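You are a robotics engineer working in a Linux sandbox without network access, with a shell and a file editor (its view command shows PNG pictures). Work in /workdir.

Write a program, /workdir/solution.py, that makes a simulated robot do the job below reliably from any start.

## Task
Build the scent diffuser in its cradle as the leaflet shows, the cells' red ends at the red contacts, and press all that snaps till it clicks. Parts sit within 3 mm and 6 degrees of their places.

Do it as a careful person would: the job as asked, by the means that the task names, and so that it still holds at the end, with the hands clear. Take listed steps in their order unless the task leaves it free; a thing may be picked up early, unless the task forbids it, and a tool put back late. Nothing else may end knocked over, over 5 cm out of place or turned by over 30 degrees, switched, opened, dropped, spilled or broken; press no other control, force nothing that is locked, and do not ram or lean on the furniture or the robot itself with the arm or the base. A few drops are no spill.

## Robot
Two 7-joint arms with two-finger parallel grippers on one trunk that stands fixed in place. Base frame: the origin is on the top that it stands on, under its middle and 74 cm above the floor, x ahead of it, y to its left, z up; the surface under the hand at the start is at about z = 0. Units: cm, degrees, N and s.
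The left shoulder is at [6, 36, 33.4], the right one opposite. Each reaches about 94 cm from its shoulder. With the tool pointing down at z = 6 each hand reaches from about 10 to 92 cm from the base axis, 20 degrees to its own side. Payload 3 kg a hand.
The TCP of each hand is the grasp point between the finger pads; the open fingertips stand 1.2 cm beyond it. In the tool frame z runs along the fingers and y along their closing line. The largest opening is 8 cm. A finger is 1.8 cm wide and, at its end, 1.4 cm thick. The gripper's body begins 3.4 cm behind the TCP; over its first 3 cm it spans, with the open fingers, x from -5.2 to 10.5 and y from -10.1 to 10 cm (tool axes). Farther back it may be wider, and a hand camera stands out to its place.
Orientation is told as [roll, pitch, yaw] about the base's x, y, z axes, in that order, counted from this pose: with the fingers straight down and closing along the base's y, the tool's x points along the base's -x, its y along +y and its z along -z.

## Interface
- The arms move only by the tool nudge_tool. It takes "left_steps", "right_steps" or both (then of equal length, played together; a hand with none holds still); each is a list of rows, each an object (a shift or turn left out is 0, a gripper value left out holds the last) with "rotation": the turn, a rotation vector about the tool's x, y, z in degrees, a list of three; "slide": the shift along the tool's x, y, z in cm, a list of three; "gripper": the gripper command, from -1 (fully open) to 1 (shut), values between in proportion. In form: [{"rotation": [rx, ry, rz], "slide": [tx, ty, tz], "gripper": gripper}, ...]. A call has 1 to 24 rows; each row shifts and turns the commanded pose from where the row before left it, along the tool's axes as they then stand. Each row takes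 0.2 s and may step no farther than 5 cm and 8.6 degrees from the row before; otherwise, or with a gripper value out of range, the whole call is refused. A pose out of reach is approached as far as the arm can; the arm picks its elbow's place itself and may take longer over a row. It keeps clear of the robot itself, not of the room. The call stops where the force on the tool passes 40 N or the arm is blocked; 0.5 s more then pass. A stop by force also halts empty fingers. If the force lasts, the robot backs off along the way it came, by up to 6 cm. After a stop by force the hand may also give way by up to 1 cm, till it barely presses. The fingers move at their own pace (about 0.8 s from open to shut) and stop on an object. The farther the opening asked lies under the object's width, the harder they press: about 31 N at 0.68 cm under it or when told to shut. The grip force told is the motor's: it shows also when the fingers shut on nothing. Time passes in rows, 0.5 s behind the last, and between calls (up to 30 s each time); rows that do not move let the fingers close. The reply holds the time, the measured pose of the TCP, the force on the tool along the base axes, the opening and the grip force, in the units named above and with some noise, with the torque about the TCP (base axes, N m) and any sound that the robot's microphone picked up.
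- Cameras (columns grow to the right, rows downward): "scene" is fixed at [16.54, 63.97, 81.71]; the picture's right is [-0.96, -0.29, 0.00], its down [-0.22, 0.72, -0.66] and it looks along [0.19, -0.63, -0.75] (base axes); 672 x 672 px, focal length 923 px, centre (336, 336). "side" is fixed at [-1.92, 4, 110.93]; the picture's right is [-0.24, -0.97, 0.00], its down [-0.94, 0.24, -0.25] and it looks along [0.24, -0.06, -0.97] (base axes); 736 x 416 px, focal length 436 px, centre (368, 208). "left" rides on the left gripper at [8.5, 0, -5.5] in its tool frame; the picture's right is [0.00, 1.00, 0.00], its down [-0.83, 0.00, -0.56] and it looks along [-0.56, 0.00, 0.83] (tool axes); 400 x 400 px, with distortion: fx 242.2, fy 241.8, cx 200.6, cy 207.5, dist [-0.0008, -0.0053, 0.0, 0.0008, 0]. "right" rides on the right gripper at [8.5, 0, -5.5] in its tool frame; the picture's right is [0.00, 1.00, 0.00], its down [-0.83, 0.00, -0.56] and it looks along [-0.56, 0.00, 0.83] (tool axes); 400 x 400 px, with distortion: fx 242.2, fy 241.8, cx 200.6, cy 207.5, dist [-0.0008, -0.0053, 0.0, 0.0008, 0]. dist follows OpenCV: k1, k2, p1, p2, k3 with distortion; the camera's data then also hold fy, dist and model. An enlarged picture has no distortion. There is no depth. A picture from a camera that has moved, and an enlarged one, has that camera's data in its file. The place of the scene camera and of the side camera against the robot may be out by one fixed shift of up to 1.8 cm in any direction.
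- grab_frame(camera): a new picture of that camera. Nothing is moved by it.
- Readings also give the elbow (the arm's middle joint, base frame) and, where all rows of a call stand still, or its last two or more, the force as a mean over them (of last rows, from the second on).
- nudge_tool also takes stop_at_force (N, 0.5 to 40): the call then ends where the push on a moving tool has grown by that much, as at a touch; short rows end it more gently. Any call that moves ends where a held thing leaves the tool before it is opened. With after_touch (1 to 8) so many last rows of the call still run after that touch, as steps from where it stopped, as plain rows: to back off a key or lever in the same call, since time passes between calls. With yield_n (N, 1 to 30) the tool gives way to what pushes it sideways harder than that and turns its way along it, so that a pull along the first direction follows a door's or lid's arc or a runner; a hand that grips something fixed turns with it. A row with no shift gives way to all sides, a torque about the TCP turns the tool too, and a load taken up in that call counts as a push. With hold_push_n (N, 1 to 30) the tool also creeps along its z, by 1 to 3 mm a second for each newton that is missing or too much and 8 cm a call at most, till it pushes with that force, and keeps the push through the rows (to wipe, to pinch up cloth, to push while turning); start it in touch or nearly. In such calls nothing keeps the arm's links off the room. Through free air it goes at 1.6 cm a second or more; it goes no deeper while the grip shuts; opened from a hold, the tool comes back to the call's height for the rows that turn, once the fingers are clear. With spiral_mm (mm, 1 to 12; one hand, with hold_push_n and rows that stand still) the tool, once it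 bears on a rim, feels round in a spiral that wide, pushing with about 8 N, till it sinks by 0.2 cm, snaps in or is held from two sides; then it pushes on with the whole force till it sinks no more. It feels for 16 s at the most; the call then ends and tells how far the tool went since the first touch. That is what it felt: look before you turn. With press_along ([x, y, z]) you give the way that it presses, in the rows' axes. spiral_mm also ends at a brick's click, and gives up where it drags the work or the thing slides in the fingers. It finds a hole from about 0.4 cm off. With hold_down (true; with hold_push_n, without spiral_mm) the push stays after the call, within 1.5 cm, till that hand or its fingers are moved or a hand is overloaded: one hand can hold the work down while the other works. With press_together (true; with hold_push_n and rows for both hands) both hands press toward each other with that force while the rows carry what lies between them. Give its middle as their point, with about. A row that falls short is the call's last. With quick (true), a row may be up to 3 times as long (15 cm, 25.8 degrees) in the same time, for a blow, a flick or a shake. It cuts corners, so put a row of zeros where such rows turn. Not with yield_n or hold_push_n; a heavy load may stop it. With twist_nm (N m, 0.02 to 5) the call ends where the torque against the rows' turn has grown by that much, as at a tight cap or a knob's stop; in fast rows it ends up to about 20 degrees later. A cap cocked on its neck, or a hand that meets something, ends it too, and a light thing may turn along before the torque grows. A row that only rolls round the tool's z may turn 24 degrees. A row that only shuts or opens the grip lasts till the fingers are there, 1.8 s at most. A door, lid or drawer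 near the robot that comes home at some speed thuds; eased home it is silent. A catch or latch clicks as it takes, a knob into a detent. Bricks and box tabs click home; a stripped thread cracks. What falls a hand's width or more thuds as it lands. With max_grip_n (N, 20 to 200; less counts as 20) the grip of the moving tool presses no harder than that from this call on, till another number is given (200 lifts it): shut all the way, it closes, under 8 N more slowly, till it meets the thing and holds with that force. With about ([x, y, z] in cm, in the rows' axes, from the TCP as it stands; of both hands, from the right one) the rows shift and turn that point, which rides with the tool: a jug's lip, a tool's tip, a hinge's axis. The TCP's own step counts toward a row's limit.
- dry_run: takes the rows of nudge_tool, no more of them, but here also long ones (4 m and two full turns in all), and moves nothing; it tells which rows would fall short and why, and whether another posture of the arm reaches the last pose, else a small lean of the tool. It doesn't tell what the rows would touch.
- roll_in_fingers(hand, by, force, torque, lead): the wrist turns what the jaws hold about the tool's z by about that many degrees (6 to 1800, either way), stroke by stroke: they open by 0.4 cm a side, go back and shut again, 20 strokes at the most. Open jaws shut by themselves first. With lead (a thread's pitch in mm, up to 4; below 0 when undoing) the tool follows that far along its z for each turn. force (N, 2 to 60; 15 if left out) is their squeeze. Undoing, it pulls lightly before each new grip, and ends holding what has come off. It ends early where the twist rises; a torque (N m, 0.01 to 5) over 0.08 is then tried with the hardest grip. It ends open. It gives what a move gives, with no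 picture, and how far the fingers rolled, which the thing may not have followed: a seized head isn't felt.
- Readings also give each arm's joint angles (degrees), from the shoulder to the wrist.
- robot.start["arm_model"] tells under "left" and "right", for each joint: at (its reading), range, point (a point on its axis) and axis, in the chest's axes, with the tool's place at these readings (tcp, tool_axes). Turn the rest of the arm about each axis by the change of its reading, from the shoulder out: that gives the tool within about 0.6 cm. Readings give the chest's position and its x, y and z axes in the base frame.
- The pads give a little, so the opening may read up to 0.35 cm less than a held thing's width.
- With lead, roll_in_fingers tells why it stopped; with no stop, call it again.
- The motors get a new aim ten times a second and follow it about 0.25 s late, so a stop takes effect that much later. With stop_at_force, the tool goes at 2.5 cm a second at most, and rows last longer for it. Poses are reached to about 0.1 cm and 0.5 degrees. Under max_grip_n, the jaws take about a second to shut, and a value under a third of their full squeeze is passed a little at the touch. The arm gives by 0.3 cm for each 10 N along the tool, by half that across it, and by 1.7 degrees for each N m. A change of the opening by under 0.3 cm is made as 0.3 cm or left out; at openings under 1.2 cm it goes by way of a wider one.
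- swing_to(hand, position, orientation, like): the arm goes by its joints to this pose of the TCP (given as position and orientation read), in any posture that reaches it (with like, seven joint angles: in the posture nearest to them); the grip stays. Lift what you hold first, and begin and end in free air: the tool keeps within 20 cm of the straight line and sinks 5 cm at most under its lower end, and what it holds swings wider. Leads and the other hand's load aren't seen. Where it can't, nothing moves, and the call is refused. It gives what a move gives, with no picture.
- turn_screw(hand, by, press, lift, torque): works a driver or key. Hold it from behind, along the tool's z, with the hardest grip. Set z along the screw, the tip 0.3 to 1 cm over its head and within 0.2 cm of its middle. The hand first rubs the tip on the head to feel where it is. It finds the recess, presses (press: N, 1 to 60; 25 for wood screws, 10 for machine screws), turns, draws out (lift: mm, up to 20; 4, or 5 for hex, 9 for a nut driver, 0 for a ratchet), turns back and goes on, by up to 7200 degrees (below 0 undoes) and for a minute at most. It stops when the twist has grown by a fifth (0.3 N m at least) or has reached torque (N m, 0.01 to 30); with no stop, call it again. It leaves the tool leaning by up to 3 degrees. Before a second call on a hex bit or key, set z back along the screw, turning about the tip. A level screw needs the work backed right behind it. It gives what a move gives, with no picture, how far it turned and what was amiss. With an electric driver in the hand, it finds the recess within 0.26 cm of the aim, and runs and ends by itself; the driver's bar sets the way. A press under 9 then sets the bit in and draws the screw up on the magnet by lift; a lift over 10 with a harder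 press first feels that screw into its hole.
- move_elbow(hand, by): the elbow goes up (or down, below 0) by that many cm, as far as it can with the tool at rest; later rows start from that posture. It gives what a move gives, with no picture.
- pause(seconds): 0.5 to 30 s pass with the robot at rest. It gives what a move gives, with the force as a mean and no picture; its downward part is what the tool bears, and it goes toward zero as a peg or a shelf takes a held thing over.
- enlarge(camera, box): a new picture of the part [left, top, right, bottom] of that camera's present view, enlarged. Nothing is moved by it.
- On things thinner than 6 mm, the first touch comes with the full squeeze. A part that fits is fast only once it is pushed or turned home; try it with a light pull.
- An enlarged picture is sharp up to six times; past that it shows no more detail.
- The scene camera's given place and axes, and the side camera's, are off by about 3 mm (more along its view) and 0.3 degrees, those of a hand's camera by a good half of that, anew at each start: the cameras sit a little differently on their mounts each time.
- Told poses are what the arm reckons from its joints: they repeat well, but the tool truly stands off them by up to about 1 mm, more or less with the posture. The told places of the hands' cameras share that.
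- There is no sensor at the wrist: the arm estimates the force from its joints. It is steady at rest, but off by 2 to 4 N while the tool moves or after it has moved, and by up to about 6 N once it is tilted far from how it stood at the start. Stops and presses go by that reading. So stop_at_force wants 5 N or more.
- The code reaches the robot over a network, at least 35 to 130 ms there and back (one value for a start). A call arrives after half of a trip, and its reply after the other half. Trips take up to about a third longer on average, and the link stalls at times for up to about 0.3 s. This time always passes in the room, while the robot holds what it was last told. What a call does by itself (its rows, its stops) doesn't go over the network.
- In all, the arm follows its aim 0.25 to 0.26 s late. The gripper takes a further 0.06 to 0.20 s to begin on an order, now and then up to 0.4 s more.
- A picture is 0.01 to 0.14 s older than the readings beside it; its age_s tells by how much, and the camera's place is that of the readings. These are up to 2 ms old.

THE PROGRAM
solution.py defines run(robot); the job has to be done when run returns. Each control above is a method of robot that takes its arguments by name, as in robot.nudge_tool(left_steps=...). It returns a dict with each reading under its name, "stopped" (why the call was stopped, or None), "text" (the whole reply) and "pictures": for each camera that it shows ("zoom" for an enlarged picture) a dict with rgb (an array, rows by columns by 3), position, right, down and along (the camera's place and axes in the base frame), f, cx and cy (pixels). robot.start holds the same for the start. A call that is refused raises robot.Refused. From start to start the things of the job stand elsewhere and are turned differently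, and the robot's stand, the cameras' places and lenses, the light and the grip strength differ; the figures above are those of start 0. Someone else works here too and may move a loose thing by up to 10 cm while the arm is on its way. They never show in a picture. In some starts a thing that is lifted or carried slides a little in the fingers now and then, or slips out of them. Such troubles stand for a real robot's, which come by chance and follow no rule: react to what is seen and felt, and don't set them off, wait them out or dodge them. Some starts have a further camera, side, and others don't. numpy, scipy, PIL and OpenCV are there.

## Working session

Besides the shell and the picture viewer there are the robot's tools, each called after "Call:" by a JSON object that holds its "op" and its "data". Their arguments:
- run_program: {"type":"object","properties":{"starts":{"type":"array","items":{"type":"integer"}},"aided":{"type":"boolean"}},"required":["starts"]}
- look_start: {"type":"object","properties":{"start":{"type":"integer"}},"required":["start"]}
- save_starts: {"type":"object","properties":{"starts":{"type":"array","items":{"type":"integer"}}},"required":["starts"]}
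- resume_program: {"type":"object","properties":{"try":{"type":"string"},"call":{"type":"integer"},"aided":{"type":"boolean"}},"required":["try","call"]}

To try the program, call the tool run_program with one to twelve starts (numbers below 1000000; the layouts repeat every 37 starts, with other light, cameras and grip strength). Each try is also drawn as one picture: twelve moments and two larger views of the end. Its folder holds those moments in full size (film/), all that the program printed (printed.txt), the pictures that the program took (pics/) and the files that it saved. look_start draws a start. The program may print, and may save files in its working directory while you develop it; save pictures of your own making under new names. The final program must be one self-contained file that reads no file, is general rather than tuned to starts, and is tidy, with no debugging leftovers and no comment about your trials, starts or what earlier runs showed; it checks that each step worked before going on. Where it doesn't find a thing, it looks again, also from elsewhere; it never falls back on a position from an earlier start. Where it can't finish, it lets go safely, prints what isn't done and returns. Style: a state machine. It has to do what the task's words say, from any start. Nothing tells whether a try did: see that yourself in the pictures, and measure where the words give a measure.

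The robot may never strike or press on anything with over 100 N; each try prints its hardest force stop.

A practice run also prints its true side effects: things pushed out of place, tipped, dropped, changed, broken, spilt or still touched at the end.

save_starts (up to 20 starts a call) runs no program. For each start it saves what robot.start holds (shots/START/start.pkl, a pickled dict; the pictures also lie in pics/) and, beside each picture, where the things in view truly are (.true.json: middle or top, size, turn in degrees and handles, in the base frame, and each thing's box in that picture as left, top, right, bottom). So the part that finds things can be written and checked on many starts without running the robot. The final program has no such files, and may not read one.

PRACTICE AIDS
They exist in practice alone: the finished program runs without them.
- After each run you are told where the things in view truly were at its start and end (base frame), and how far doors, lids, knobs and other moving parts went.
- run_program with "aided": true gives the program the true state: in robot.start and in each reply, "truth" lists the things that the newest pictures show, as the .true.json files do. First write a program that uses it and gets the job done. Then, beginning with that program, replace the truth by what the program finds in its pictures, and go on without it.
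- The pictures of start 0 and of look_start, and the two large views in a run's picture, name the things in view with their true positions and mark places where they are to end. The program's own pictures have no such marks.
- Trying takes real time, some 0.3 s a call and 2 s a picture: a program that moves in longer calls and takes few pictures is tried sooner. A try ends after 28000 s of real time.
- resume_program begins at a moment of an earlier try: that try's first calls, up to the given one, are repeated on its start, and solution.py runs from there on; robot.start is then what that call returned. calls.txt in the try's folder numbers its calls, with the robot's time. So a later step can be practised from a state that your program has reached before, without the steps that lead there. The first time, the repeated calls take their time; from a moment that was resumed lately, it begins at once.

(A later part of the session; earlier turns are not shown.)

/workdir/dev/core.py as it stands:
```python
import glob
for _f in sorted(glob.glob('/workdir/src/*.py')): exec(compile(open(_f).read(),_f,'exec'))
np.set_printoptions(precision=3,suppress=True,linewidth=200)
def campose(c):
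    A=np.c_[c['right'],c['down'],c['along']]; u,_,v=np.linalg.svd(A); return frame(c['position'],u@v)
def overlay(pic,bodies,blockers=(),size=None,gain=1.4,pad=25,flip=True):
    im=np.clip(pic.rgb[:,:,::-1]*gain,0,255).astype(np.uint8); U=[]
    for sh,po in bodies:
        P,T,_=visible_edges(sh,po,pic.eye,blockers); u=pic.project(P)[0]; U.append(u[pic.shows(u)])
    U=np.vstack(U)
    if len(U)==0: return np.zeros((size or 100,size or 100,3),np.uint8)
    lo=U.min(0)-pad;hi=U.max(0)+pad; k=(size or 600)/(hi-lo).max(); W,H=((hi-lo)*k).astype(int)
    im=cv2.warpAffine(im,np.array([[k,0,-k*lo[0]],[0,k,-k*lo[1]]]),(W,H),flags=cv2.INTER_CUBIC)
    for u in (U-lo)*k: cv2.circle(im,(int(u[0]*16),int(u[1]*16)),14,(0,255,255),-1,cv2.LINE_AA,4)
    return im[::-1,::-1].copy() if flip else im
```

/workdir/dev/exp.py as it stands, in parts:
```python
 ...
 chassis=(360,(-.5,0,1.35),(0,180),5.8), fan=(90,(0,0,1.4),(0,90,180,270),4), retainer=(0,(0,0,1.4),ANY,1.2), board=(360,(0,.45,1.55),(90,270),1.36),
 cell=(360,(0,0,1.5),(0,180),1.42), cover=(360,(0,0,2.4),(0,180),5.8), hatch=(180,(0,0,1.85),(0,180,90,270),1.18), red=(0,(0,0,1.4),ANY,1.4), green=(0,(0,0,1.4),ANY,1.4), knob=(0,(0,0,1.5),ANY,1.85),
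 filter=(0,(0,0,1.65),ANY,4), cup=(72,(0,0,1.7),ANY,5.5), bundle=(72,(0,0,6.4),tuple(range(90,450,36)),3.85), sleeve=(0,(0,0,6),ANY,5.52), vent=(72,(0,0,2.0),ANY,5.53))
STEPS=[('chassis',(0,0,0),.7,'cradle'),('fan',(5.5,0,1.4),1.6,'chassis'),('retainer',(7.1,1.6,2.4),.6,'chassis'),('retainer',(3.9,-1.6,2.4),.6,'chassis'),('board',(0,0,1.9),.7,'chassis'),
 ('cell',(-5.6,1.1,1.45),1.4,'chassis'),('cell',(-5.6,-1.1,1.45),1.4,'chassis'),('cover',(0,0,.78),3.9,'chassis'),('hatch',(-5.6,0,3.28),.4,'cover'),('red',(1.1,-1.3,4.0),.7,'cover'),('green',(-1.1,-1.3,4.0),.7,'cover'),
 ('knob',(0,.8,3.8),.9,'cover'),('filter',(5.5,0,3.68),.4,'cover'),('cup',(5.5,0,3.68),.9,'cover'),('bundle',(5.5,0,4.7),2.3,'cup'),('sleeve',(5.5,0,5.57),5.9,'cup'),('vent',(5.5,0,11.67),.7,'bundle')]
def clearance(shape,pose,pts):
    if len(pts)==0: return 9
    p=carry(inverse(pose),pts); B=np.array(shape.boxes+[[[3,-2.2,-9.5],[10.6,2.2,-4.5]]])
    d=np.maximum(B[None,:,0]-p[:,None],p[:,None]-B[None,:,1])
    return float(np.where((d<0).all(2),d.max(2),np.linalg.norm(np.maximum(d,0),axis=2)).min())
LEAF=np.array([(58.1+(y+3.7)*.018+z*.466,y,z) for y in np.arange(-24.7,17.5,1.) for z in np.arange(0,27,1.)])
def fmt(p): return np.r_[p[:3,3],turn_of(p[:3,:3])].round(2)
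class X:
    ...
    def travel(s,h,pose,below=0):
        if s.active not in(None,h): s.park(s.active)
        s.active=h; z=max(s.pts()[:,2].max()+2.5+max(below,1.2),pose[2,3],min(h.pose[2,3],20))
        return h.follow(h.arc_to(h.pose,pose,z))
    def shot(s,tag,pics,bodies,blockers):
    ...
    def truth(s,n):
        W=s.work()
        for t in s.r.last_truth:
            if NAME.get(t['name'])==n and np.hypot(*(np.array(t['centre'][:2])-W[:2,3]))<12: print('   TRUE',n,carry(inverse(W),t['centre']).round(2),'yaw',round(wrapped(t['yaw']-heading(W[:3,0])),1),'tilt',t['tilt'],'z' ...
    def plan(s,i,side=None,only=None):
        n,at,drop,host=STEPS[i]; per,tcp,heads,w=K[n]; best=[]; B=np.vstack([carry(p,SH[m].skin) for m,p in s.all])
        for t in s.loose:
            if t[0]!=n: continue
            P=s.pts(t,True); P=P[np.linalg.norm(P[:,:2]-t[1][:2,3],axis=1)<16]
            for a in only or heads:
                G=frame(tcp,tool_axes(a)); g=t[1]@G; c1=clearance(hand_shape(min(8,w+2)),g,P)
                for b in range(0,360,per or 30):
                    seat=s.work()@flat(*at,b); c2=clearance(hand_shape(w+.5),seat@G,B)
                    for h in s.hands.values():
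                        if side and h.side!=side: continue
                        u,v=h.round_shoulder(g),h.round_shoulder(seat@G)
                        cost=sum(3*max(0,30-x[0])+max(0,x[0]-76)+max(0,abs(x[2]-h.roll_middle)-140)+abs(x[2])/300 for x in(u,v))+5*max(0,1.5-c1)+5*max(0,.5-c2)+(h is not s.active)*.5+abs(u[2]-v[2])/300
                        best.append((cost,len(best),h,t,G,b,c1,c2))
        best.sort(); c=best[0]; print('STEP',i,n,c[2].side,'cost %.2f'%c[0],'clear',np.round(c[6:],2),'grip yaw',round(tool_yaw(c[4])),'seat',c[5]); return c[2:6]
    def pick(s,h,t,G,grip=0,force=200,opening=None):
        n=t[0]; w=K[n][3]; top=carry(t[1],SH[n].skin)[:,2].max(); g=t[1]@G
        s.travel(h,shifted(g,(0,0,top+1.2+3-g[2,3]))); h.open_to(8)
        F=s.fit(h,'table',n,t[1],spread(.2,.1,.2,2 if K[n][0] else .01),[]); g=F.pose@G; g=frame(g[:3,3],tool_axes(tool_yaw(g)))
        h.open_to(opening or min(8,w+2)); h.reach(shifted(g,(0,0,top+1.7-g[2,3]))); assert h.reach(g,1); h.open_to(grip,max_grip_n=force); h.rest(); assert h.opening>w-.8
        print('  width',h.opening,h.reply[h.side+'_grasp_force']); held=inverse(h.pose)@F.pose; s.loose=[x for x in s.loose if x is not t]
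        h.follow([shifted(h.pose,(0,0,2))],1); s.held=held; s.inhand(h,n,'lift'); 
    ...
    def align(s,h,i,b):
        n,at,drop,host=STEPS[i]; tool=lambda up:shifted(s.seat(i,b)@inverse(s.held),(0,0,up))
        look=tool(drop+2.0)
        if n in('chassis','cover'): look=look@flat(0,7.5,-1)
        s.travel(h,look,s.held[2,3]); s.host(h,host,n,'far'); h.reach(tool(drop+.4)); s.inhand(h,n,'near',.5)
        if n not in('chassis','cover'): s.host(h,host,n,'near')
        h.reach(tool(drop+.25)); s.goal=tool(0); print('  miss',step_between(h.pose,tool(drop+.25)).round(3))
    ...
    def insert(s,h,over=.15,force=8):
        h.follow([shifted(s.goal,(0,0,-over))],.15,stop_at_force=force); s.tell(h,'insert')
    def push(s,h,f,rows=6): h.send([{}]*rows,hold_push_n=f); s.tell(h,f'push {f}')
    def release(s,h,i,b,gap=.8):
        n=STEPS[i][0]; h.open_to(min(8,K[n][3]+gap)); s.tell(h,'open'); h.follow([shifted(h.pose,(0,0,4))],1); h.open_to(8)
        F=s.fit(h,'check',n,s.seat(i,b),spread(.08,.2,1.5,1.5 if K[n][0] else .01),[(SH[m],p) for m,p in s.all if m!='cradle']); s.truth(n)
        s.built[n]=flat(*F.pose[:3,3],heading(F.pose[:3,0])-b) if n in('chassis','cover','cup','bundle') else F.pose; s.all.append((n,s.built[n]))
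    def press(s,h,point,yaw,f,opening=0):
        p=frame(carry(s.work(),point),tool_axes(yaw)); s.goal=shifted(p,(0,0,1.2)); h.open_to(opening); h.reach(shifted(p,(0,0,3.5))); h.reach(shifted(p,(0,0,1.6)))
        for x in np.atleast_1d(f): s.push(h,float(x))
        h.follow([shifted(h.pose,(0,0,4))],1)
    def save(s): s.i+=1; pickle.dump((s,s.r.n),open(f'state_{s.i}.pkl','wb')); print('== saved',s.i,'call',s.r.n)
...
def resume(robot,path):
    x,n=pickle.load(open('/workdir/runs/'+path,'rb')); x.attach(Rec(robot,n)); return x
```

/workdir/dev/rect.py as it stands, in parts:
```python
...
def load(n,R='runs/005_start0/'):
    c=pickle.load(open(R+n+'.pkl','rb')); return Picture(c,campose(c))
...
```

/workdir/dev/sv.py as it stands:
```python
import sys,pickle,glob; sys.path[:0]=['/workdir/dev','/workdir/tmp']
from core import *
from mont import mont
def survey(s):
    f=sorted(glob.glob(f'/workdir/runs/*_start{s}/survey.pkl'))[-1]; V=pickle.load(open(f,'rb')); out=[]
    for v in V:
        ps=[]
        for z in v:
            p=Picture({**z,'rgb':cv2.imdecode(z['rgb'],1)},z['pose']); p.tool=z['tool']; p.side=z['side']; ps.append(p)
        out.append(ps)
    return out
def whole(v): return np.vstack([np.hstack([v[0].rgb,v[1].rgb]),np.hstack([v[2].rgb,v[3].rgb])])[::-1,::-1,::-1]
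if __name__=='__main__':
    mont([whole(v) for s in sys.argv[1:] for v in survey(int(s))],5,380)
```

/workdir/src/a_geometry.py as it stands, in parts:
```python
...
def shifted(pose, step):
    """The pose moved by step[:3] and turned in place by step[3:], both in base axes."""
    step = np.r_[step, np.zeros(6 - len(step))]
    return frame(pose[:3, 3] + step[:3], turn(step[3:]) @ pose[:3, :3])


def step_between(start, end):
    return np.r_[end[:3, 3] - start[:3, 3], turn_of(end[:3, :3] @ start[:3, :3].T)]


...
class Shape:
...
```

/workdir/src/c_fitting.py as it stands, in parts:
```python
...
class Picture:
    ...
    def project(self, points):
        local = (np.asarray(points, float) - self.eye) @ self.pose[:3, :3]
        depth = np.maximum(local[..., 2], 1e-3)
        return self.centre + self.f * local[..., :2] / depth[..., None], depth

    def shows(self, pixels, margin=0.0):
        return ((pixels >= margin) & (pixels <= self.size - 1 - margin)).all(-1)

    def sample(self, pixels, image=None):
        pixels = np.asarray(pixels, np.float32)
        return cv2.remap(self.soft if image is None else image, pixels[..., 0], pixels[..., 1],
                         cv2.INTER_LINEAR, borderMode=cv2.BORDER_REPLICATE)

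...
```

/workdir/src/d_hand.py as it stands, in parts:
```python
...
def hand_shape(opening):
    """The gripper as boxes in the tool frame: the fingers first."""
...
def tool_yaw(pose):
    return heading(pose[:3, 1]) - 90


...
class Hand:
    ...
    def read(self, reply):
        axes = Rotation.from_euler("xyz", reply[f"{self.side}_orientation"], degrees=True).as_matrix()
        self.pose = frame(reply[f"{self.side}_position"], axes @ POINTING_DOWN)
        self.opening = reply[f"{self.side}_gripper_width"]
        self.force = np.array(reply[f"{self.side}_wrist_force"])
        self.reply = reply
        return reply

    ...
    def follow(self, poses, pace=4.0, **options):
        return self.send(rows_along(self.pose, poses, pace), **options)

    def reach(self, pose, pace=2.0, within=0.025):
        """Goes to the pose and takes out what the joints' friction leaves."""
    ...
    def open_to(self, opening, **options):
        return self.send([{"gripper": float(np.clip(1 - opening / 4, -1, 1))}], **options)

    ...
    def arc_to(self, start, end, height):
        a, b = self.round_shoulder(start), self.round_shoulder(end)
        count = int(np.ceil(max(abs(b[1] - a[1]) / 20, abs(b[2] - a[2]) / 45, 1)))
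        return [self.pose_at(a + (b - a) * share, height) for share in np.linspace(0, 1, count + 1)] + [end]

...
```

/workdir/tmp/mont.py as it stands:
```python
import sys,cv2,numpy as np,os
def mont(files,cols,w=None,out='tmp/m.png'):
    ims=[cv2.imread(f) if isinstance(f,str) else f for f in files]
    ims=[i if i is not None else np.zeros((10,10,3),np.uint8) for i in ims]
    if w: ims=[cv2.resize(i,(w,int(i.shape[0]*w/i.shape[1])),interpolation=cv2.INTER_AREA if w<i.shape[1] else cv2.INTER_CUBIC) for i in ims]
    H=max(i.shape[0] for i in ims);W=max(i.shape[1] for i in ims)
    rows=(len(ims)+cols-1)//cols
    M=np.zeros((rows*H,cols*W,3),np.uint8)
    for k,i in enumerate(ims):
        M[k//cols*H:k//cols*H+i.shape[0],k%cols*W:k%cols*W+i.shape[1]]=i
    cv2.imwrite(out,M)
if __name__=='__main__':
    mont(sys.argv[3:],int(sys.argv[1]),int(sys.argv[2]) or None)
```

```bash
cd /workdir && cat $(ls -d runs/* | tail -1)/printed.txt | cut -c1-200 | head -66
```

```text
left [-0.099 -0.102  0.026 -0.014 -0.009 -0.034]
right [-0.063 -0.126 -0.079 -0.001 -0.043 -0.003]
STEP 0 chassis right cost 36.16 clear [5.01 0.15] grip yaw 0 seat 0
  table chassis sup 0.60 n1223 d [-0.    0.09  0.09 -0.05 -0.02 -0.53]
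  width 5.73 31.2
  lift chassis sup 0.58 n1084 d [ 0.01  0.05  0.04  0.15 -0.31  0.15]
  far cradle sup 0.62 n153 d [ 0.09 -0.05  0.01 -0.12 -0.05  0.45]
  near chassis sup 0.59 n1081 d [ 0.02  0.03 -0.02  0.03  0.03 -0.07]
  miss [-0.008 -0.007  0.008 -0.292  0.028 -0.009]
   # 52 nudge_tool stopped in row 8 (right hand): the force on the tool changed by as much as was asked; the commanded pose now l {}
   insert off [-0.   -0.01  0.04] F [-1.3 -0.7  1.7] w 5.73
   push 8 off [-0.   -0.    0.03] F [-3.4 -0.5  4.7] w 5.73
   push 15 off [0.03 0.01 0.  ] F [-3.  -0.5 15. ] w 5.76
   push 25 off [ 0.05  0.03 -0.01] F [-5.  -1.6 21.4] w 5.73
   open off [ 0.05  0.02 -0.03] F [-0.6 -0.4  1.1] w 6.63
  check chassis sup 0.61 n1256 d [ 0.04  0.02  0.06  0.19  0.14 -0.23]
   TRUE chassis [-0.09 -0.03  1.59] yaw -0.3 tilt 0 z [-0.01  3.09]
== saved 1 call 62
STEP 1 fan right cost 0.29 clear [2.05 0.51] grip yaw -90 seat 270
  table fan sup 0.00 n0 d [0. 0. 0. 0. 0. 0.]
  width 3.93 31.4
  lift fan sup 0.77 n255 d [ 0.07  0.11 -0.03  0.17  0.27  0.23]
  far chassis sup 0.60 n789 d [-0.06  0.21 -0.02 -0.01 -0.01 -0.02]
  near fan sup 0.77 n254 d [-0.02 -0.05  0.01  0.05 -0.03 -0.07]
  near chassis sup 0.61 n910 d [ 0.01 -0.02  0.01  0.03  0.04 -0.  ]
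  miss [ 0.015  0.015 -0.014  0.011  0.217  0.319]
   insert off [-0.03  0.03 -0.01] F [ 0.3 -0.2  4.1] w 3.93
   push 8 off [ 0.01  0.02 -0.01] F [-2.5 -1.9 11.5] w 3.93
   push 15 off [-0.    0.02 -0.02] F [-1.1  1.  12.3] w 3.93
   push 25 off [ 0.02  0.02 -0.04] F [-3.1 -1.5 25.4] w 3.93
   open off [ 0.02  0.02 -0.05] F [ 0.6 -0.9  1.6] w 4.83
  check fan sup 0.83 n279 d [ 0.03  0.03  0.01 -0.04  0.05  0.13]
   TRUE fan [5.62 0.07 1.94] yaw -90.1 tilt 0 z [1.44 2.44]
== saved 2 call 117
STEP 2 retainer right cost 1.69 clear [2.75 0.18] grip yaw -210 seat 0
  table retainer sup 0.81 n130 d [0.04 0.11 0.03 0.   0.02 0.  ]
  width 1.11 31.0
  lift retainer sup 0.87 n77 d [ 0.04  0.04 -0.    0.09  0.27 -0.  ]
  far chassis sup 0.49 n780 d [ 0.08  0.05  0.03  0.02 -0.01 -0.02]
  near retainer sup 0.86 n77 d [-0.01 -0.01 -0.03  0.    0.06  0.  ]
  near chassis sup 0.50 n674 d [-0.03 -0.19  0.05 -0.06  0.12 -0.09]
  miss [-0.009  0.015 -0.01   0.017 -0.284 -0.029]
   # 160 nudge_tool stopped in row 7 (right hand): the force on the tool changed by as much as was asked; the commanded pose now l {}
   insert off [0.03 0.07 0.06] F [-0.6 -1.3  2.3] w 1.11
   push 8 off [0.04 0.06 0.04] F [-1.8  0.6  9. ] w 1.11
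   # 162 nudge_tool  {'heard': 'snap'}
   push 15 off [ 0.04  0.07 -0.06] F [-2.6 -1.3 14.8] w 1.11
   push 25 off [ 0.05  0.09 -0.15] F [-4.8  0.2 25. ] w 1.11
   open off [ 0.03  0.09 -0.13] F [-0.5 -1.1  0.6] w 2.01
  check retainer sup 0.82 n130 d [-0.01  0.05 -0.01 -0.13  0.23  0.  ]
   TRUE retainer [7.08 1.62 2.86] yaw 0.0 tilt 0 z [2.36 3.26]
== saved 3 call 167
STEP 3 retainer right cost 1.40 clear [2.04 0.27] grip yaw -225 seat 330
  table retainer sup 0.81 n129 d [ 0.06  0.04  0.03 -0.01  0.05 -0.  ]
   # 177 nudge_tool stopped in row 2 (right hand): the force on the tool passed its limit at 44 N (the readings are from after the {}
Traceback (most recent call last):
  File "solution.py", line 6, in run
    h,t,G,b=x.plan(i,'right'); x.pick(h,t,G); x.align(h,i,b); x.insert(h)
                               ~~~~~~^^^^^^^
  File "/workdir/dev/exp.py", line 94, in pick
    h.open_to(opening or min(8,w+2)); h.reach(shifted(g,(0,0,top+1.7-g[2,3]))); assert h.reach(g,1); h.open_to(grip,max_grip_n=force); h.rest(); assert h.opening>w-.8
                                                                                       ~~~~~~~^^^^^
```

```bash
cd /workdir/runs/011_start0 && ls film; tail -3 calls.txt; ls 0*.jpg; cd /workdir; python3 tmp/mont.py 2 900 runs/011_start0/film/$(ls runs/011_start0/film | sed -n 12p) runs/011_start0/01_table_fan.jpg runs/011_start0/01_far_chassis.jpg runs/011_start0/02_near_chassis.jpg
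```

```text
00_0s.png
01_19s.png
02_36s.png
03_49s.png
04_60s.png
05_71s.png
06_87s.png
07_98s.png
08_109s.png
09_123s.png
10_146s.png
11_165s.png
175 162.4 s nudge_tool
176 163.4 s nudge_tool
177 164.5 s nudge_tool
00_check_chassis.jpg
00_far_cradle.jpg
00_lift_chassis.jpg
00_near_chassis.jpg
00_table_chassis.jpg
01_check_fan.jpg
01_far_chassis.jpg
01_lift_fan.jpg
01_near_chassis.jpg
01_near_fan.jpg
02_check_retainer.jpg
02_far_chassis.jpg
02_lift_retainer.jpg
02_near_chassis.jpg
02_near_retainer.jpg
02_table_retainer.jpg
03_table_retainer.jpg[ WARN:0@0.013] global loadsave.cpp:275 findDecoder imread_('runs/011_start0/01_table_fan.jpg'): can't open/read file: check file path/integrity
```

View /workdir/tmp/m.png

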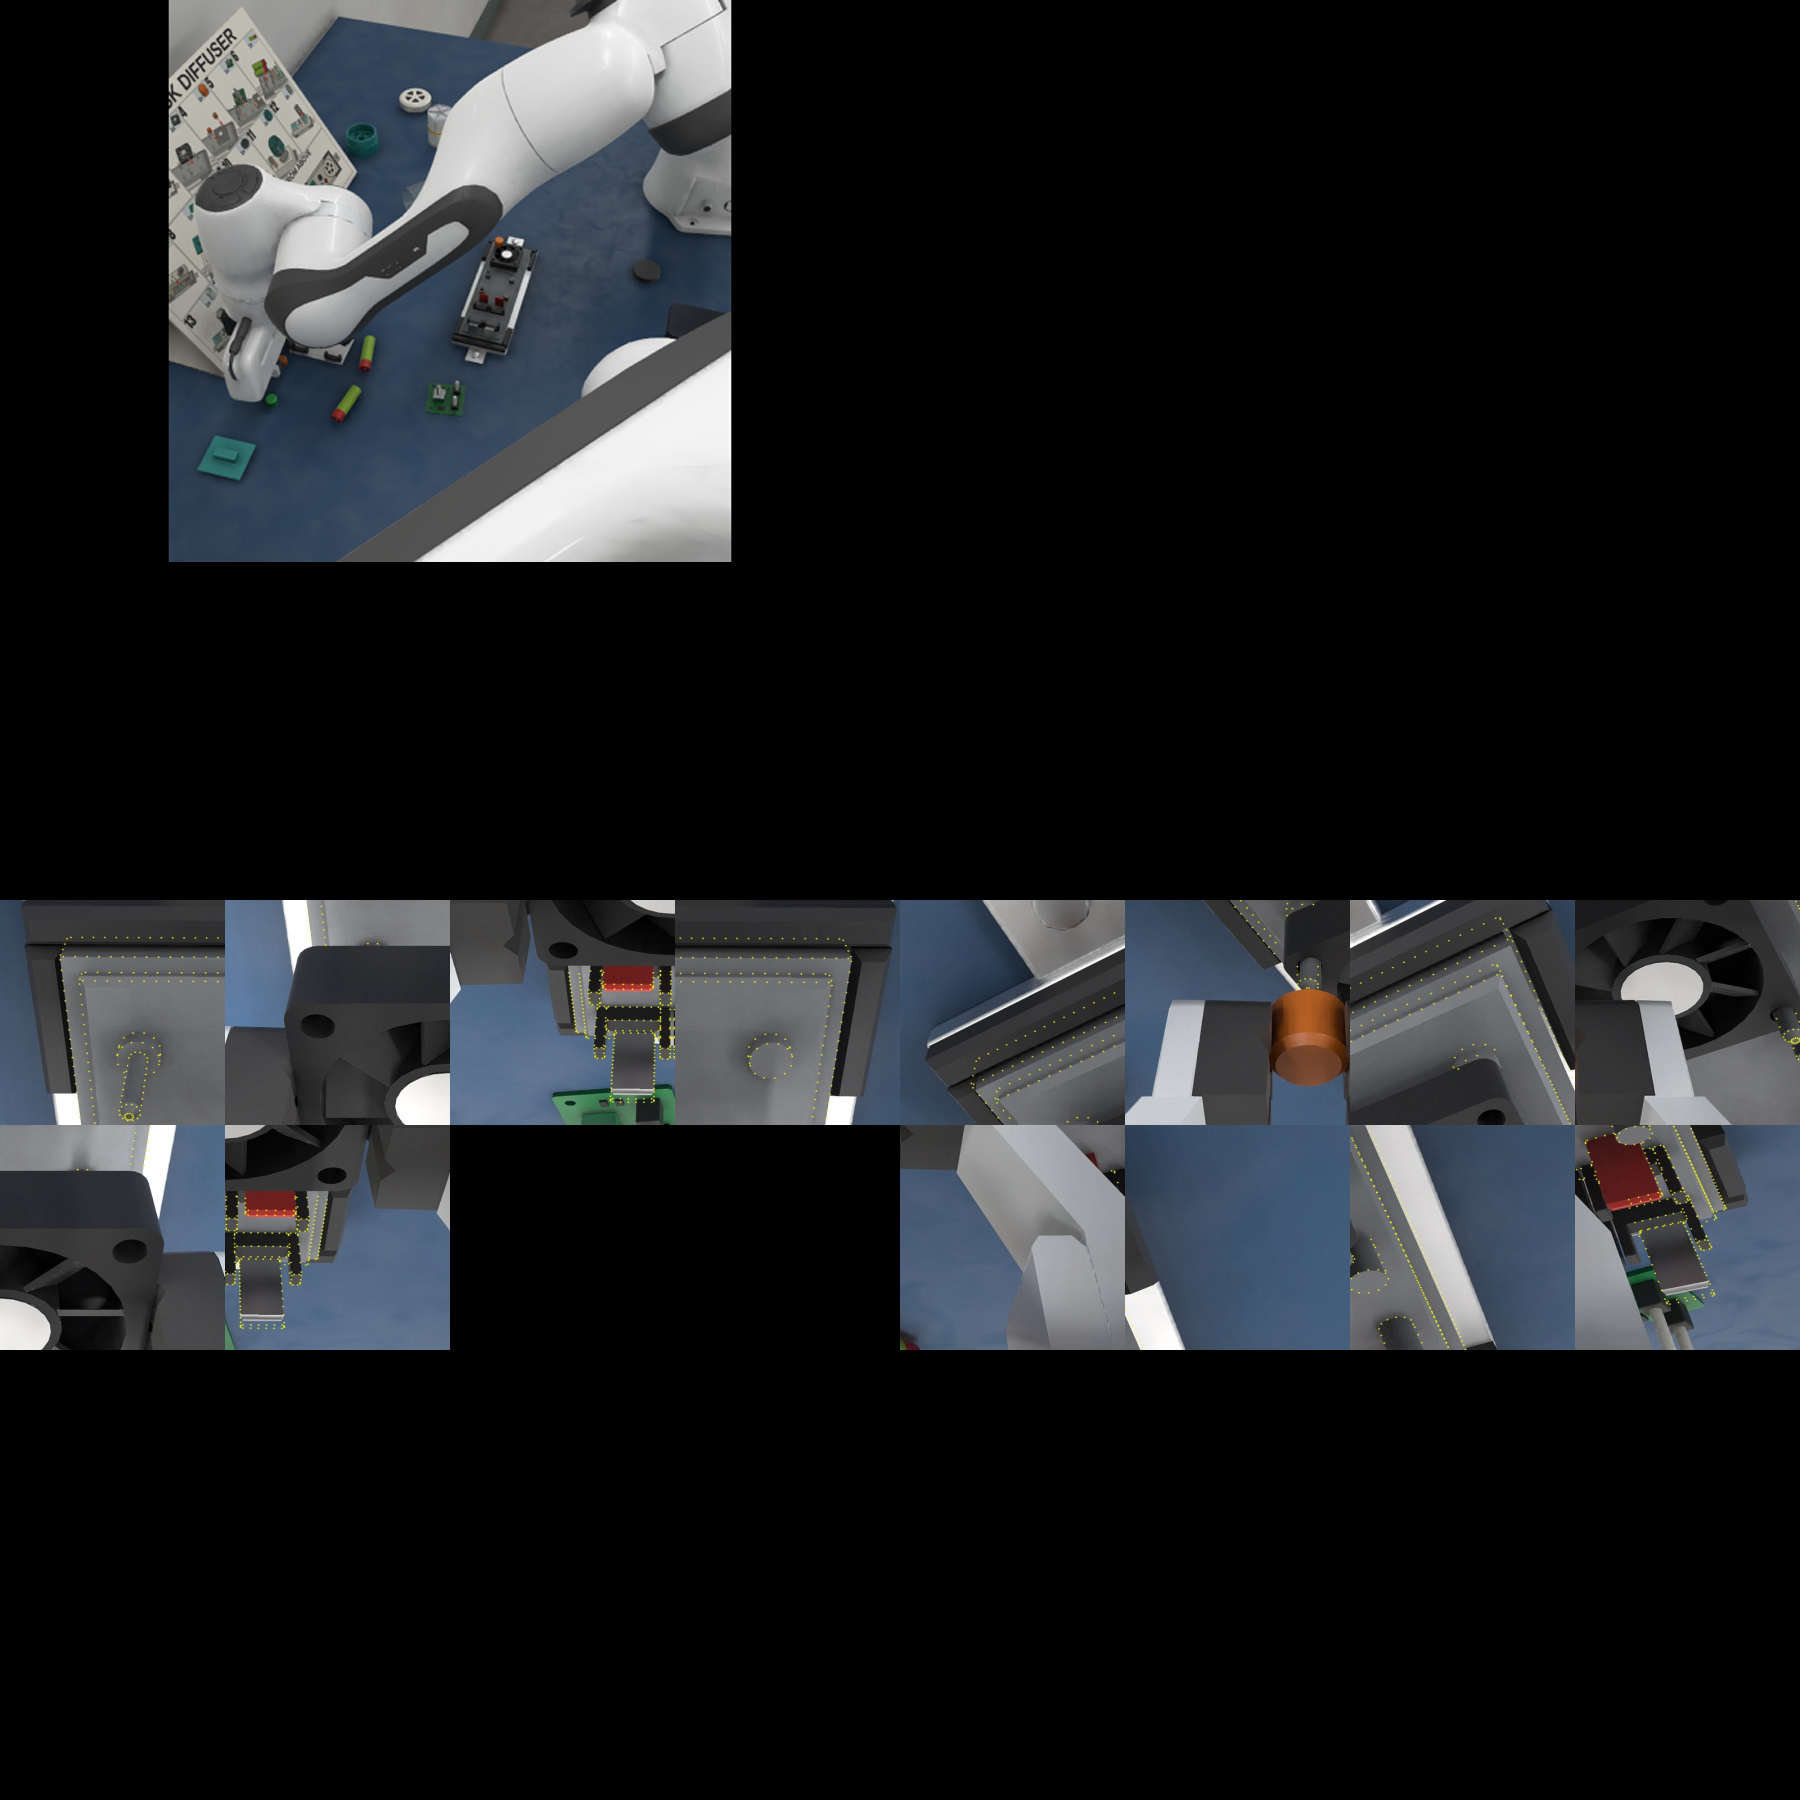

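```bash
cd /workdir && cat > tmp/t.py <<'E'
import sys; sys.path[:0]=['/workdir/dev']
from exp import *
from sv import survey
n,pose,cov,F,pics,bl=pickle.load(open('runs/011_start0/01_table_fan.pkl','rb')); print(fmt(pose),bl[0][1][:3,3],tool_yaw(bl[0][1]),bl[0][1][:3,2])
n,pose,cov,F,pics,bl=pickle.load(open('runs/011_start0/00_check_chassis.pkl','rb')); print(bl[0][1][:3,3],tool_yaw(bl[0][1]))
V=survey(0); ims=[]
for v in (V[1],V[6]):
    X,Y=np.meshgrid(np.arange(58,44,-1/40),np.arange(17,2,-1/40),indexing='ij'); im=np.zeros(X.shape+(3,),np.uint8)
    for p in v:
        u=p.project(np.stack([X,Y,0*X+.3],-1))[0]; m=p.shows(u); im[m]=p.sample(u,p.rgb)[m]
    for x in range(45,58):
        for y in range(3,17): cv2.circle(im,((17-y)*40,(58-x)*40),2,(255,0,0) if x%5==0 and y%5==0 else (255,255,0),-1)
    ims.append(im[:,:,::-1])
mont(ims,2)
E
python3 tmp/t.py; sed -n 60,72p runs/011_start0/calls.txt
```

```text
[ 48.7   0.5   0.    0.    0.  138. ] [31.72 -4.58 10.52] -116.6 [-0.002 -0.003 -1.   ]
[29.55 -5.59  5.28] -89.1
60 66.8 s enlarge
61 66.9 s enlarge
62 67.0 s enlarge
63 69.3 s nudge_tool
64 70.1 s nudge_tool
65 70.9 s nudge_tool
66 71.9 s nudge_tool
67 76.7 s nudge_tool
68 77.6 s nudge_tool
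69 78.4 s nudge_tool
70 79.2 s nudge_tool
71 80.3 s nudge_tool
72 81.1 s nudge_tool
```

View /workdir/tmp/m.png

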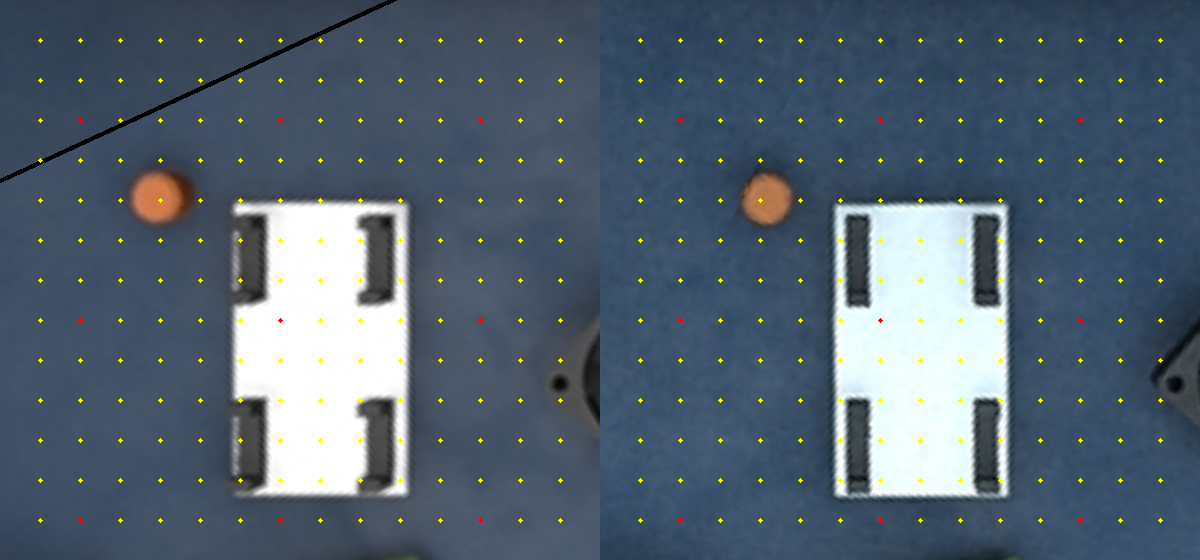

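```bash
cd /workdir && python3 - <<'E'
s=open('dev/exp.py').read()
s=s.replace("def fmt(p)","LEAF=np.vstack([LEAF,Shape().box((45.6,53),(6.8,11.15),(0,1.4)).skin])\ndef fmt(p)")
s=s.replace("return h.follow(h.arc_to(h.pose,pose,z))","h.follow(h.arc_to(h.pose,pose,z)); assert np.abs(step_between(h.pose,pose)).max()<1.5,(step_between(h.pose,pose),h.reply['text'])")
s=s.replace("+5*max(0,.5-c2)","+5*max(0,.5-c2)+20*max(0,.3-c1)")
open('dev/exp.py','w').write(s)
E
cat > solution.py <<'E'
import sys; sys.path.insert(0,'/workdir/dev')
from exp import *
def run(robot):
    x=resume(robot,'011_start0/state_3.pkl')
    for i in (3,4):
        h,t,G,b=x.plan(i); x.pick(h,t,G); x.align(h,i,b); x.insert(h)
        for f in (8,15,25): x.push(h,f)
        x.release(h,i,b); x.save()
    for i in (5,6):
        h,t,G,b=x.plan(i); x.pick(h,t,G); x.align(h,i,b)
        if i==6: x.goal=shifted(x.goal,(0,0,1.0))
        x.insert(h)
        if i==5:
            for f in (8,15,25): x.push(h,f)
        x.release(h,i,b,.5); x.save()
        x.press(h,(-5.6,STEPS[i][1][1],2.87),tool_yaw(h.pose),(8,15,25)); h.open_to(8); x.r.grab_frame(camera=h.side); x.truth('cell')
    print(x.r.n)
E
```

```text
(no output)
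```

Call:
{"op": "resume_program", "data": {"try": "runs/011_start0", "call": 167, "aided": true}}

```text
start 0: the program crashed; ended at 315 s after 183 calls; force stops 1, the hardest at 57 N; side effects: none; picture: runs/012_start0/film.png
truly, at the start (base frame, cm): diffuser chassis middle [15.5, 13.9, 1.6], turned 118.0 degrees; small fan middle [48.7, 0.5, 0.5], turned 138.0 degrees; circuit board middle [31.3, 12.1, 1.4], turned -80.0 degrees; filter pad middle [10.3, -16.5, 0.5], turned -90.0 degrees; scented tube bundle middle [47.0, -35.9, 3.4], turned 119.0 degrees; fan retainer middle [42.5, -5.5, 0.5], turned -101.0 degrees; fan retainer middle [53.1, 12.9, 0.5], turned -128.0 degrees; battery cell middle [43.0, 8.9, 0.7], turned 102.0 degrees; battery cell middle [42.7, 16.8, 0.7], turned 81.0 degrees; diffuser cover middle [30.3, -39.5, 1.7], turned 75.0 degrees; battery hatch middle [53.3, 27.6, 0.8], turned -177.0 degrees; speed knob middle [47.1, -11.5, 0.8], turned -176.0 degrees; green key cap middle [51.7, 18.9, 0.6], turned -67.0 degrees; red key cap middle [36.6, -0.7, 0.6], turned 150.0 degrees; turret cup middle [59.2, -31.3, 1.7], turned 145.0 degrees; clear sleeve middle [43.7, -20.0, 2.8], turned -44.0 degrees
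truly, at the end (base frame, cm): diffuser chassis middle [29.5, -6.0, 2.2], turned -90.0 degrees; small fan middle [29.6, -11.5, 2.6], turned -180.0 degrees; circuit board middle [29.5, -6.1, 4.0], turned -90.0 degrees; filter pad middle [10.3, -16.5, 0.5], turned -90.0 degrees; scented tube bundle middle [47.0, -35.9, 3.4], turned 119.0 degrees; fan retainer middle [31.2, -13.1, 3.6], turned -90.0 degrees; fan retainer middle [27.9, -9.9, 3.6], turned -122.0 degrees; battery cell middle [43.0, 8.9, 0.7], turned 102.0 degrees; battery cell middle [30.6, -0.4, 2.9], turned -90.0 degrees; diffuser cover middle [30.3, -39.5, 1.7], turned 75.0 degrees; battery hatch middle [53.3, 27.6, 0.8], turned -177.0 degrees; speed knob middle [47.1, -11.5, 0.8], turned -176.0 degrees; green key cap middle [51.7, 18.9, 0.6], turned -67.0 degrees; turret cup middle [59.2, -31.3, 1.7], turned 145.0 degrees; clear sleeve middle [43.7, -20.0, 2.8], turned -44.0 degrees; vent cap middle [54.6, -45.1, 1.0], turned -104.0 degrees
[-2.5 -2.7 15.6] w 1.32
   push 25 off [-0.01  0.04 -0.03] F [-4.8 -4.3 26.4] w 1.32
   open off [-0.01  0.05 -0.03] F [-0.5 -1.1  1.3] w 2.13
  check board sup 0.69 n514 d [-0.05  0.02  0.02  0.03  0.28  0.11]
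   TRUE board [ 0.05 -0.15  3.36] yaw -0.1 tilt 0 z [1.96 4.76]
== saved 5 call 268
STEP 5 cell left cost 16.51 clear [3.87 0.21] grip yaw 0 seat 0
  table cell sup 0.79 n189 d [-0.09  0.01 -0.1  -0.28  0.04 -0.3 ]
  width 1.32 31.4
  lift cell sup 0.76 n124 d [-0.04 -0.01 -0.02 -0.04 -0.02  0.28]
  far chassis sup 0.52 n607 d [-0.12 -0.12  0.    0.11 -0.06  0.15]
  near cell sup 0.80 n122 d [-0.04 -0.04  0.05 -0.05 -0.03  0.12]
  near chassis sup 0.57 n594 d [-0.01 -0.   -0.01  0.06  0.11 -0.13]
  miss [ 0.035  0.057  0.054  0.129 -0.394  0.37 ]
   # 316 nudge_tool  {'heard': 'snap'}
   insert off [0.   0.03 0.02] F [0.  1.3 5.2] w 1.32
   push 8 off [0.01 0.03 0.01] F [0.  1.7 7.7] w 1.32
   push 15 off [ 0.03  0.   -0.01] F [-1.7  3.7 13.7] w 1.32
   push 25 off [ 0.01 -0.08 -0.1 ] F [-2.4  3.9 24. ] w 1.32
   open off [ 0.   -0.08 -0.1 ] F [-0.2  1.  -0.6] w 1.92
  check cell sup 0.81 n161 d [-0.01  0.    0.02  0.43 -0.06  0.08]
   TRUE cell [-5.68  1.19  2.25] yaw -0.1 tilt 0 z [1.56 2.96]
== saved 6 call 324
   push 8.0 off [ 0.02 -0.07  0.06] F [0.3 1.3 5.8] w 0.0
   push 15.0 off [ 0.02 -0.07  0.04] F [-2.2  4.4 16.6] w 0.0
   push 25.0 off [ 0.02 -0.08  0.03] F [-1.5  7.4 24.4] w 0.0
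   # 339 grab_frame  {'taken': ''}
   TRUE cell [-5.68  1.09  2.25] yaw -0.1 tilt 0 z [1.56 2.96]
STEP 6 cell left cost 60.85 clear [-0.54 -0.7 ] grip yaw -180 seat 0
  table cell sup 0.80 n188 d [-0.1  -0.07 -0.1   0.17  0.04  0.45]
   # 350 nudge_tool stopped in row 1 (left hand): the force on the tool passed its limit at 57 N (the readings are from after the  {}
Traceback (most recent call last):
  File "solution.py", line 10, in run
    h,t,G,b=x.plan(i); x.pick(h,t,G); x.align(h,i,b)
                       ~~~~~~^^^^^^^
  File "/workdir/dev/exp.py", line 95, in pick
    h.open_to(opening or min(8,w+2)); h.reach(shifted(g,(0,0,top+1.7-g[2,3]))); assert h.reach(g,1); h.open_to(grip,max_grip_n=force); h.rest(); assert h.opening>w-.8
                                                                                       ~~~~~~~^^^^^
AssertionError
```

```bash
cd /workdir && ls -d runs/* | tail -1; cat $(ls -d runs/* | tail -1)/printed.txt | cut -c1-200 | head -n -22
```

```text
runs/012_start0
STEP 3 retainer right cost 15.83 clear [-0.04  0.27] grip yaw -210 seat 330
  table retainer sup 0.82 n129 d [ 0.05  0.04  0.02 -0.02  0.04  0.  ]
  width 1.08 31.0
  lift retainer sup 0.85 n76 d [ 0.02  0.07  0.   -1.71  0.75  0.  ]
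  far chassis sup 0.59 n985 d [ 0.04  0.09 -0.06  0.01 -0.07  0.03]
  near retainer sup 0.85 n75 d [ 0.02 -0.01  0.02 -0.19 -0.04 -0.  ]
  near chassis sup 0.58 n921 d [ 0.03  0.   -0.02  0.02  0.06  0.03]
  miss [ 0.028  0.07   0.025 -0.169  0.079  0.097]
   # 209 nudge_tool stopped in row 7 (right hand): the force on the tool changed by as much as was asked; the commanded pose now l {}
   insert off [-0.02 -0.05  0.15] F [-0.7 -1.5  2.4] w 1.08
   push 8 off [-0.02 -0.02  0.13] F [-1.8 -1.5  9.3] w 1.08
   # 211 nudge_tool  {'heard': 'snap'}
   push 15 off [-0.06 -0.02  0.03] F [-5.5 -2.8 14.9] w 1.08
   push 25 off [-0.04 -0.01 -0.01] F [-7.2 -3.2 26.1] w 1.08
   open off [-0.05 -0.02  0.  ] F [-0.4 -0.9  0.8] w 1.98
  check retainer sup 0.79 n129 d [-0.06 -0.01  0.05 -0.09  0.16 -0.  ]
   TRUE retainer [7.18 1.54 2.94] yaw -0.0 tilt 0 z [2.43 3.33]
   TRUE retainer [ 3.97 -1.66  2.93] yaw -32.0 tilt 0 z [2.43 3.33]
== saved 4 call 216
STEP 4 board right cost 2.17 clear [1.45 0.19] grip yaw 90 seat 0
  table board sup 0.71 n536 d [ 0.09  0.09 -0.02 -0.02  0.05  0.13]
  width 1.32 30.4
  lift board sup 0.64 n397 d [-0.01  0.01  0.01  0.01  0.18  0.02]
  far chassis sup 0.60 n948 d [-0.02 -0.06 -0.01  0.02 -0.04  0.02]
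  near board sup 0.62 n420 d [ 0.01  0.03 -0.06  0.   -0.11 -0.01]
  near chassis sup 0.60 n910 d [ 0.01  0.03 -0.02 -0.03  0.05  0.01]
  miss [ 0.002  0.019  0.014  0.165 -0.118  0.021]
   # 258 nudge_tool stopped in row 8 (right hand): the force on the tool changed by as much as was asked; the commanded pose now l {}
   insert off [-0.05  0.   -0.01] F [-0.4 -1.2  1.8] w 1.32
   push 8 off [-0.03  0.01 -0.02] F [-1.3 -1.9  8.6] w 1.32
   push 15 off [-0.02  0.02 -0.02] F [-2.5 -2.7 15.6] w 1.32
   push 25 off [-0.01  0.04 -0.03] F [-4.8 -4.3 26.4] w 1.32
   open off [-0.01  0.05 -0.03] F [-0.5 -1.1  1.3] w 2.13
  check board sup 0.69 n514 d [-0.05  0.02  0.02  0.03  0.28  0.11]
   TRUE board [ 0.05 -0.15  3.36] yaw -0.1 tilt 0 z [1.96 4.76]
== saved 5 call 268
STEP 5 cell left cost 16.51 clear [3.87 0.21] grip yaw 0 seat 0
  table cell sup 0.79 n189 d [-0.09  0.01 -0.1  -0.28  0.04 -0.3 ]
  width 1.32 31.4
  lift cell sup 0.76 n124 d [-0.04 -0.01 -0.02 -0.04 -0.02  0.28]
  far chassis sup 0.52 n607 d [-0.12 -0.12  0.    0.11 -0.06  0.15]
  near cell sup 0.80 n122 d [-0.04 -0.04  0.05 -0.05 -0.03  0.12]
  near chassis sup 0.57 n594 d [-0.01 -0.   -0.01  0.06  0.11 -0.13]
  miss [ 0.035  0.057  0.054  0.129 -0.394  0.37 ]
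   # 316 nudge_tool  {'heard': 'snap'}
   insert off [0.   0.03 0.02] F [0.  1.3 5.2] w 1.32
   push 8 off [0.01 0.03 0.01] F [0.  1.7 7.7] w 1.32
   push 15 off [ 0.03  0.   -0.01] F [-1.7  3.7 13.7] w 1.32
   push 25 off [ 0.01 -0.08 -0.1 ] F [-2.4  3.9 24. ] w 1.32
   open off [ 0.   -0.08 -0.1 ] F [-0.2  1.  -0.6] w 1.92
  check cell sup 0.81 n161 d [-0.01  0.    0.02  0.43 -0.06  0.08]
```

```bash
cd /workdir && python3 - <<'E'
s=open('dev/exp.py').read()
s=s.replace("c1=clearance(hand_shape(min(8,w+2)),g,P)","c1=clearance(hand_shape(min(8,w+.7)),g,P)").replace("opening or min(8,w+2)","opening or min(8,w+.7)")
s=s.replace("assert h.reach(g,1);","assert h.follow([g],.3,stop_at_force=8); h.reach(g,1);")
s=s.replace("cell=(360,(0,0,1.5)","cell=(360,(0,0,1.65)").replace("+5*max(0,1.5-c1)","+2*max(0,1.5-c1)")
open('dev/exp.py','w').write(s)
E
cat > solution.py <<'E'
import sys; sys.path.insert(0,'/workdir/dev')
from exp import *
def run(robot):
    x=resume(robot,'012_start0/state_6.pkl')
    i=6
    h,t,G,b=x.plan(i); x.pick(h,t,G); x.align(h,i,b)
    x.goal=shifted(x.goal,(0,0,1.05)); x.insert(h,0)
    x.release(h,i,b,.5)
    x.press(h,(-5.6,STEPS[i][1][1],2.87),tool_yaw(h.pose),(8,15,25)); h.open_to(8); x.r.grab_frame(camera=h.side); x.truth('cell'); x.save()
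    for i in (7,8,9):
        h,t,G,b=x.plan(i); x.pick(h,t,G); x.align(h,i,b); x.insert(h)
        for f in (8,15,22,30): x.push(h,f)
        x.release(h,i,b); x.save()
E
```

```text
(no output)
```

Call:
{"op": "resume_program", "data": {"try": "runs/012_start0", "call": 324, "aided": true}}

```text
start 0: the program crashed; ended at 363 s after 72 calls; force stops 0; side effects: none; picture: runs/013_start0/film.png
truly, at the start (base frame, cm): diffuser chassis middle [15.5, 13.9, 1.6], turned 118.0 degrees; small fan middle [48.7, 0.5, 0.5], turned 138.0 degrees; circuit board middle [31.3, 12.1, 1.4], turned -80.0 degrees; filter pad middle [10.3, -16.5, 0.5], turned -90.0 degrees; scented tube bundle middle [47.0, -35.9, 3.4], turned 119.0 degrees; fan retainer middle [42.5, -5.5, 0.5], turned -101.0 degrees; fan retainer middle [53.1, 12.9, 0.5], turned -128.0 degrees; battery cell middle [43.0, 8.9, 0.7], turned 102.0 degrees; battery cell middle [42.7, 16.8, 0.7], turned 81.0 degrees; diffuser cover middle [30.3, -39.5, 1.7], turned 75.0 degrees; battery hatch middle [53.3, 27.6, 0.8], turned -177.0 degrees; speed knob middle [47.1, -11.5, 0.8], turned -176.0 degrees; green key cap middle [51.7, 18.9, 0.6], turned -67.0 degrees; red key cap middle [36.6, -0.7, 0.6], turned 150.0 degrees; turret cup middle [59.2, -31.3, 1.7], turned 145.0 degrees; clear sleeve middle [43.7, -20.0, 2.8], turned -44.0 degrees
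truly, at the end (base frame, cm): diffuser chassis middle [29.6, -6.0, 2.2], turned -90.0 degrees; small fan middle [29.6, -11.5, 2.6], turned -180.0 degrees; circuit board middle [29.5, -6.1, 4.0], turned -90.0 degrees; filter pad middle [10.3, -16.5, 0.5], turned -90.0 degrees; scented tube bundle middle [47.0, -35.9, 3.4], turned 119.0 degrees; fan retainer middle [31.2, -13.1, 3.6], turned -90.0 degrees; fan retainer middle [28.0, -9.9, 3.6], turned -122.0 degrees; battery cell middle [28.5, -0.4, 2.9], turned -91.0 degrees; battery cell middle [30.7, -0.4, 2.9], turned -90.0 degrees; diffuser cover middle [30.3, -39.5, 1.7], turned 75.0 degrees; battery hatch middle [53.3, 27.6, 0.8], turned -177.0 degrees; speed knob middle [47.1, -11.5, 0.8], turned -176.0 degrees; green key cap middle [51.7, 18.9, 0.6], turned -67.0 degrees; red key cap middle [40.1, -8.9, 0.6], turned 144.0 degrees; turret cup middle [59.2, -31.3, 1.7], turned 145.0 degrees; clear sleeve middle [43.7, -20.0, 2.8], turned -44.0 degrees
 0.43 n170 d [-0.06 -0.09  0.17  1.71 -0.24 -0.33]
   TRUE cell [-5.55 -1.06  2.85] yaw 0.0 tilt 1 z [2.16 3.56]
   TRUE cell [-5.55  1.24  2.25] yaw 0.0 tilt 0 z [1.56 2.96]
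   # 387 nudge_tool  {'heard': 'snap'}
   push 8.0 off [ 0.02 -0.07  0.08] F [-0.5  3.2 10. ] w 0.0
   push 15.0 off [ 0.02 -0.07  0.06] F [-1.7  5.4 16.5] w 0.0
   push 25.0 off [ 0.02 -0.08  0.04] F [-3.3  7.7 25.5] w 0.0
   # 392 grab_frame  {'taken': ''}
   TRUE cell [-5.55 -0.96  2.25] yaw -1.0 tilt 0 z [1.56 2.96]
   TRUE cell [-5.55  1.24  2.25] yaw 0.0 tilt 0 z [1.56 2.96]
== saved 7 call 392
STEP 7 cover right cost 19.60 clear [4.73 0.71] grip yaw -180 seat 0
Traceback (most recent call last):
  File "solution.py", line 11, in run
    h,t,G,b=x.plan(i); x.pick(h,t,G); x.align(h,i,b); x.insert(h)
                       ~~~~~~^^^^^^^
  File "/workdir/dev/exp.py", line 93, in pick
    s.travel(h,shifted(g,(0,0,top+1.2+3-g[2,3]))); h.open_to(8)
    ~~~~~~~~^^^^^^^^^^^^^^^^^^^^^^^^^^^^^^^^^^^^^
  File "/workdir/dev/exp.py", line 64, in travel
    h.follow(h.arc_to(h.pose,pose,z)); assert np.abs(step_between(h.pose,pose)).max()<1.5,(step_between(h.pose,pose),h.reply['text'])
                                              ^^^^^^^^^^^^^^^^^^^^^^^^^^^^^^^^^^^^^^^^^^^
AssertionError: (array([ -0.87 ,   2.4  , -12.49 ,   0.218,   0.049,  -2.2  ]), "time_s: 362.5\nleft_position: [20.33, 75.55, 37.81]\nleft_orientation: [-0.3, -0.1, 69.9]\nleft_wrist_force: [0.1, 0.2, 0.3]\nleft_wrist_torque: [-0.02, 0.12, 0.09]\nleft_gripper_width: 8.01\nleft_grasp_force: 0.0\nleft_joint angles: [-159.3, 76.9, 122.2, 130.7, -58.1, 103.8, 49.2]\nleft_elbow: [-19.41, 53.09, 44.9]\nright_position: [31.17, -41.9, 19.96]\nright_orientation: [0.1, -0.2, -102.8]\nright_wrist_force: [-0.2, -1.2, 0.4]\nright_wrist_torque: [0.01, -0.02, 0.0]\nright_gripper_width: 8.01\nright_grasp_force: 0.1\nright_joint angles: [119.1, 70.4, -117.9, 173.7, 60.2, 73.2, 47.7]\nright_elbow: [-1.51, -7.59, 47.6]\nright hand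 out of reach, approached as far as the arm can: row 17 (row 17: the arm would meet the robot's body; short by 2.5 cm and 3.0 degrees)\nright joints allow a turn about the tool's z of: [0.0, -250.0]\nchest position: [0.01, -0.01, 33.39]\nchest axes: [[1.0, 0.0, 0.0], [0.0, 1.0, 0.0], [0.0, 0.0, 1.0]]")
```

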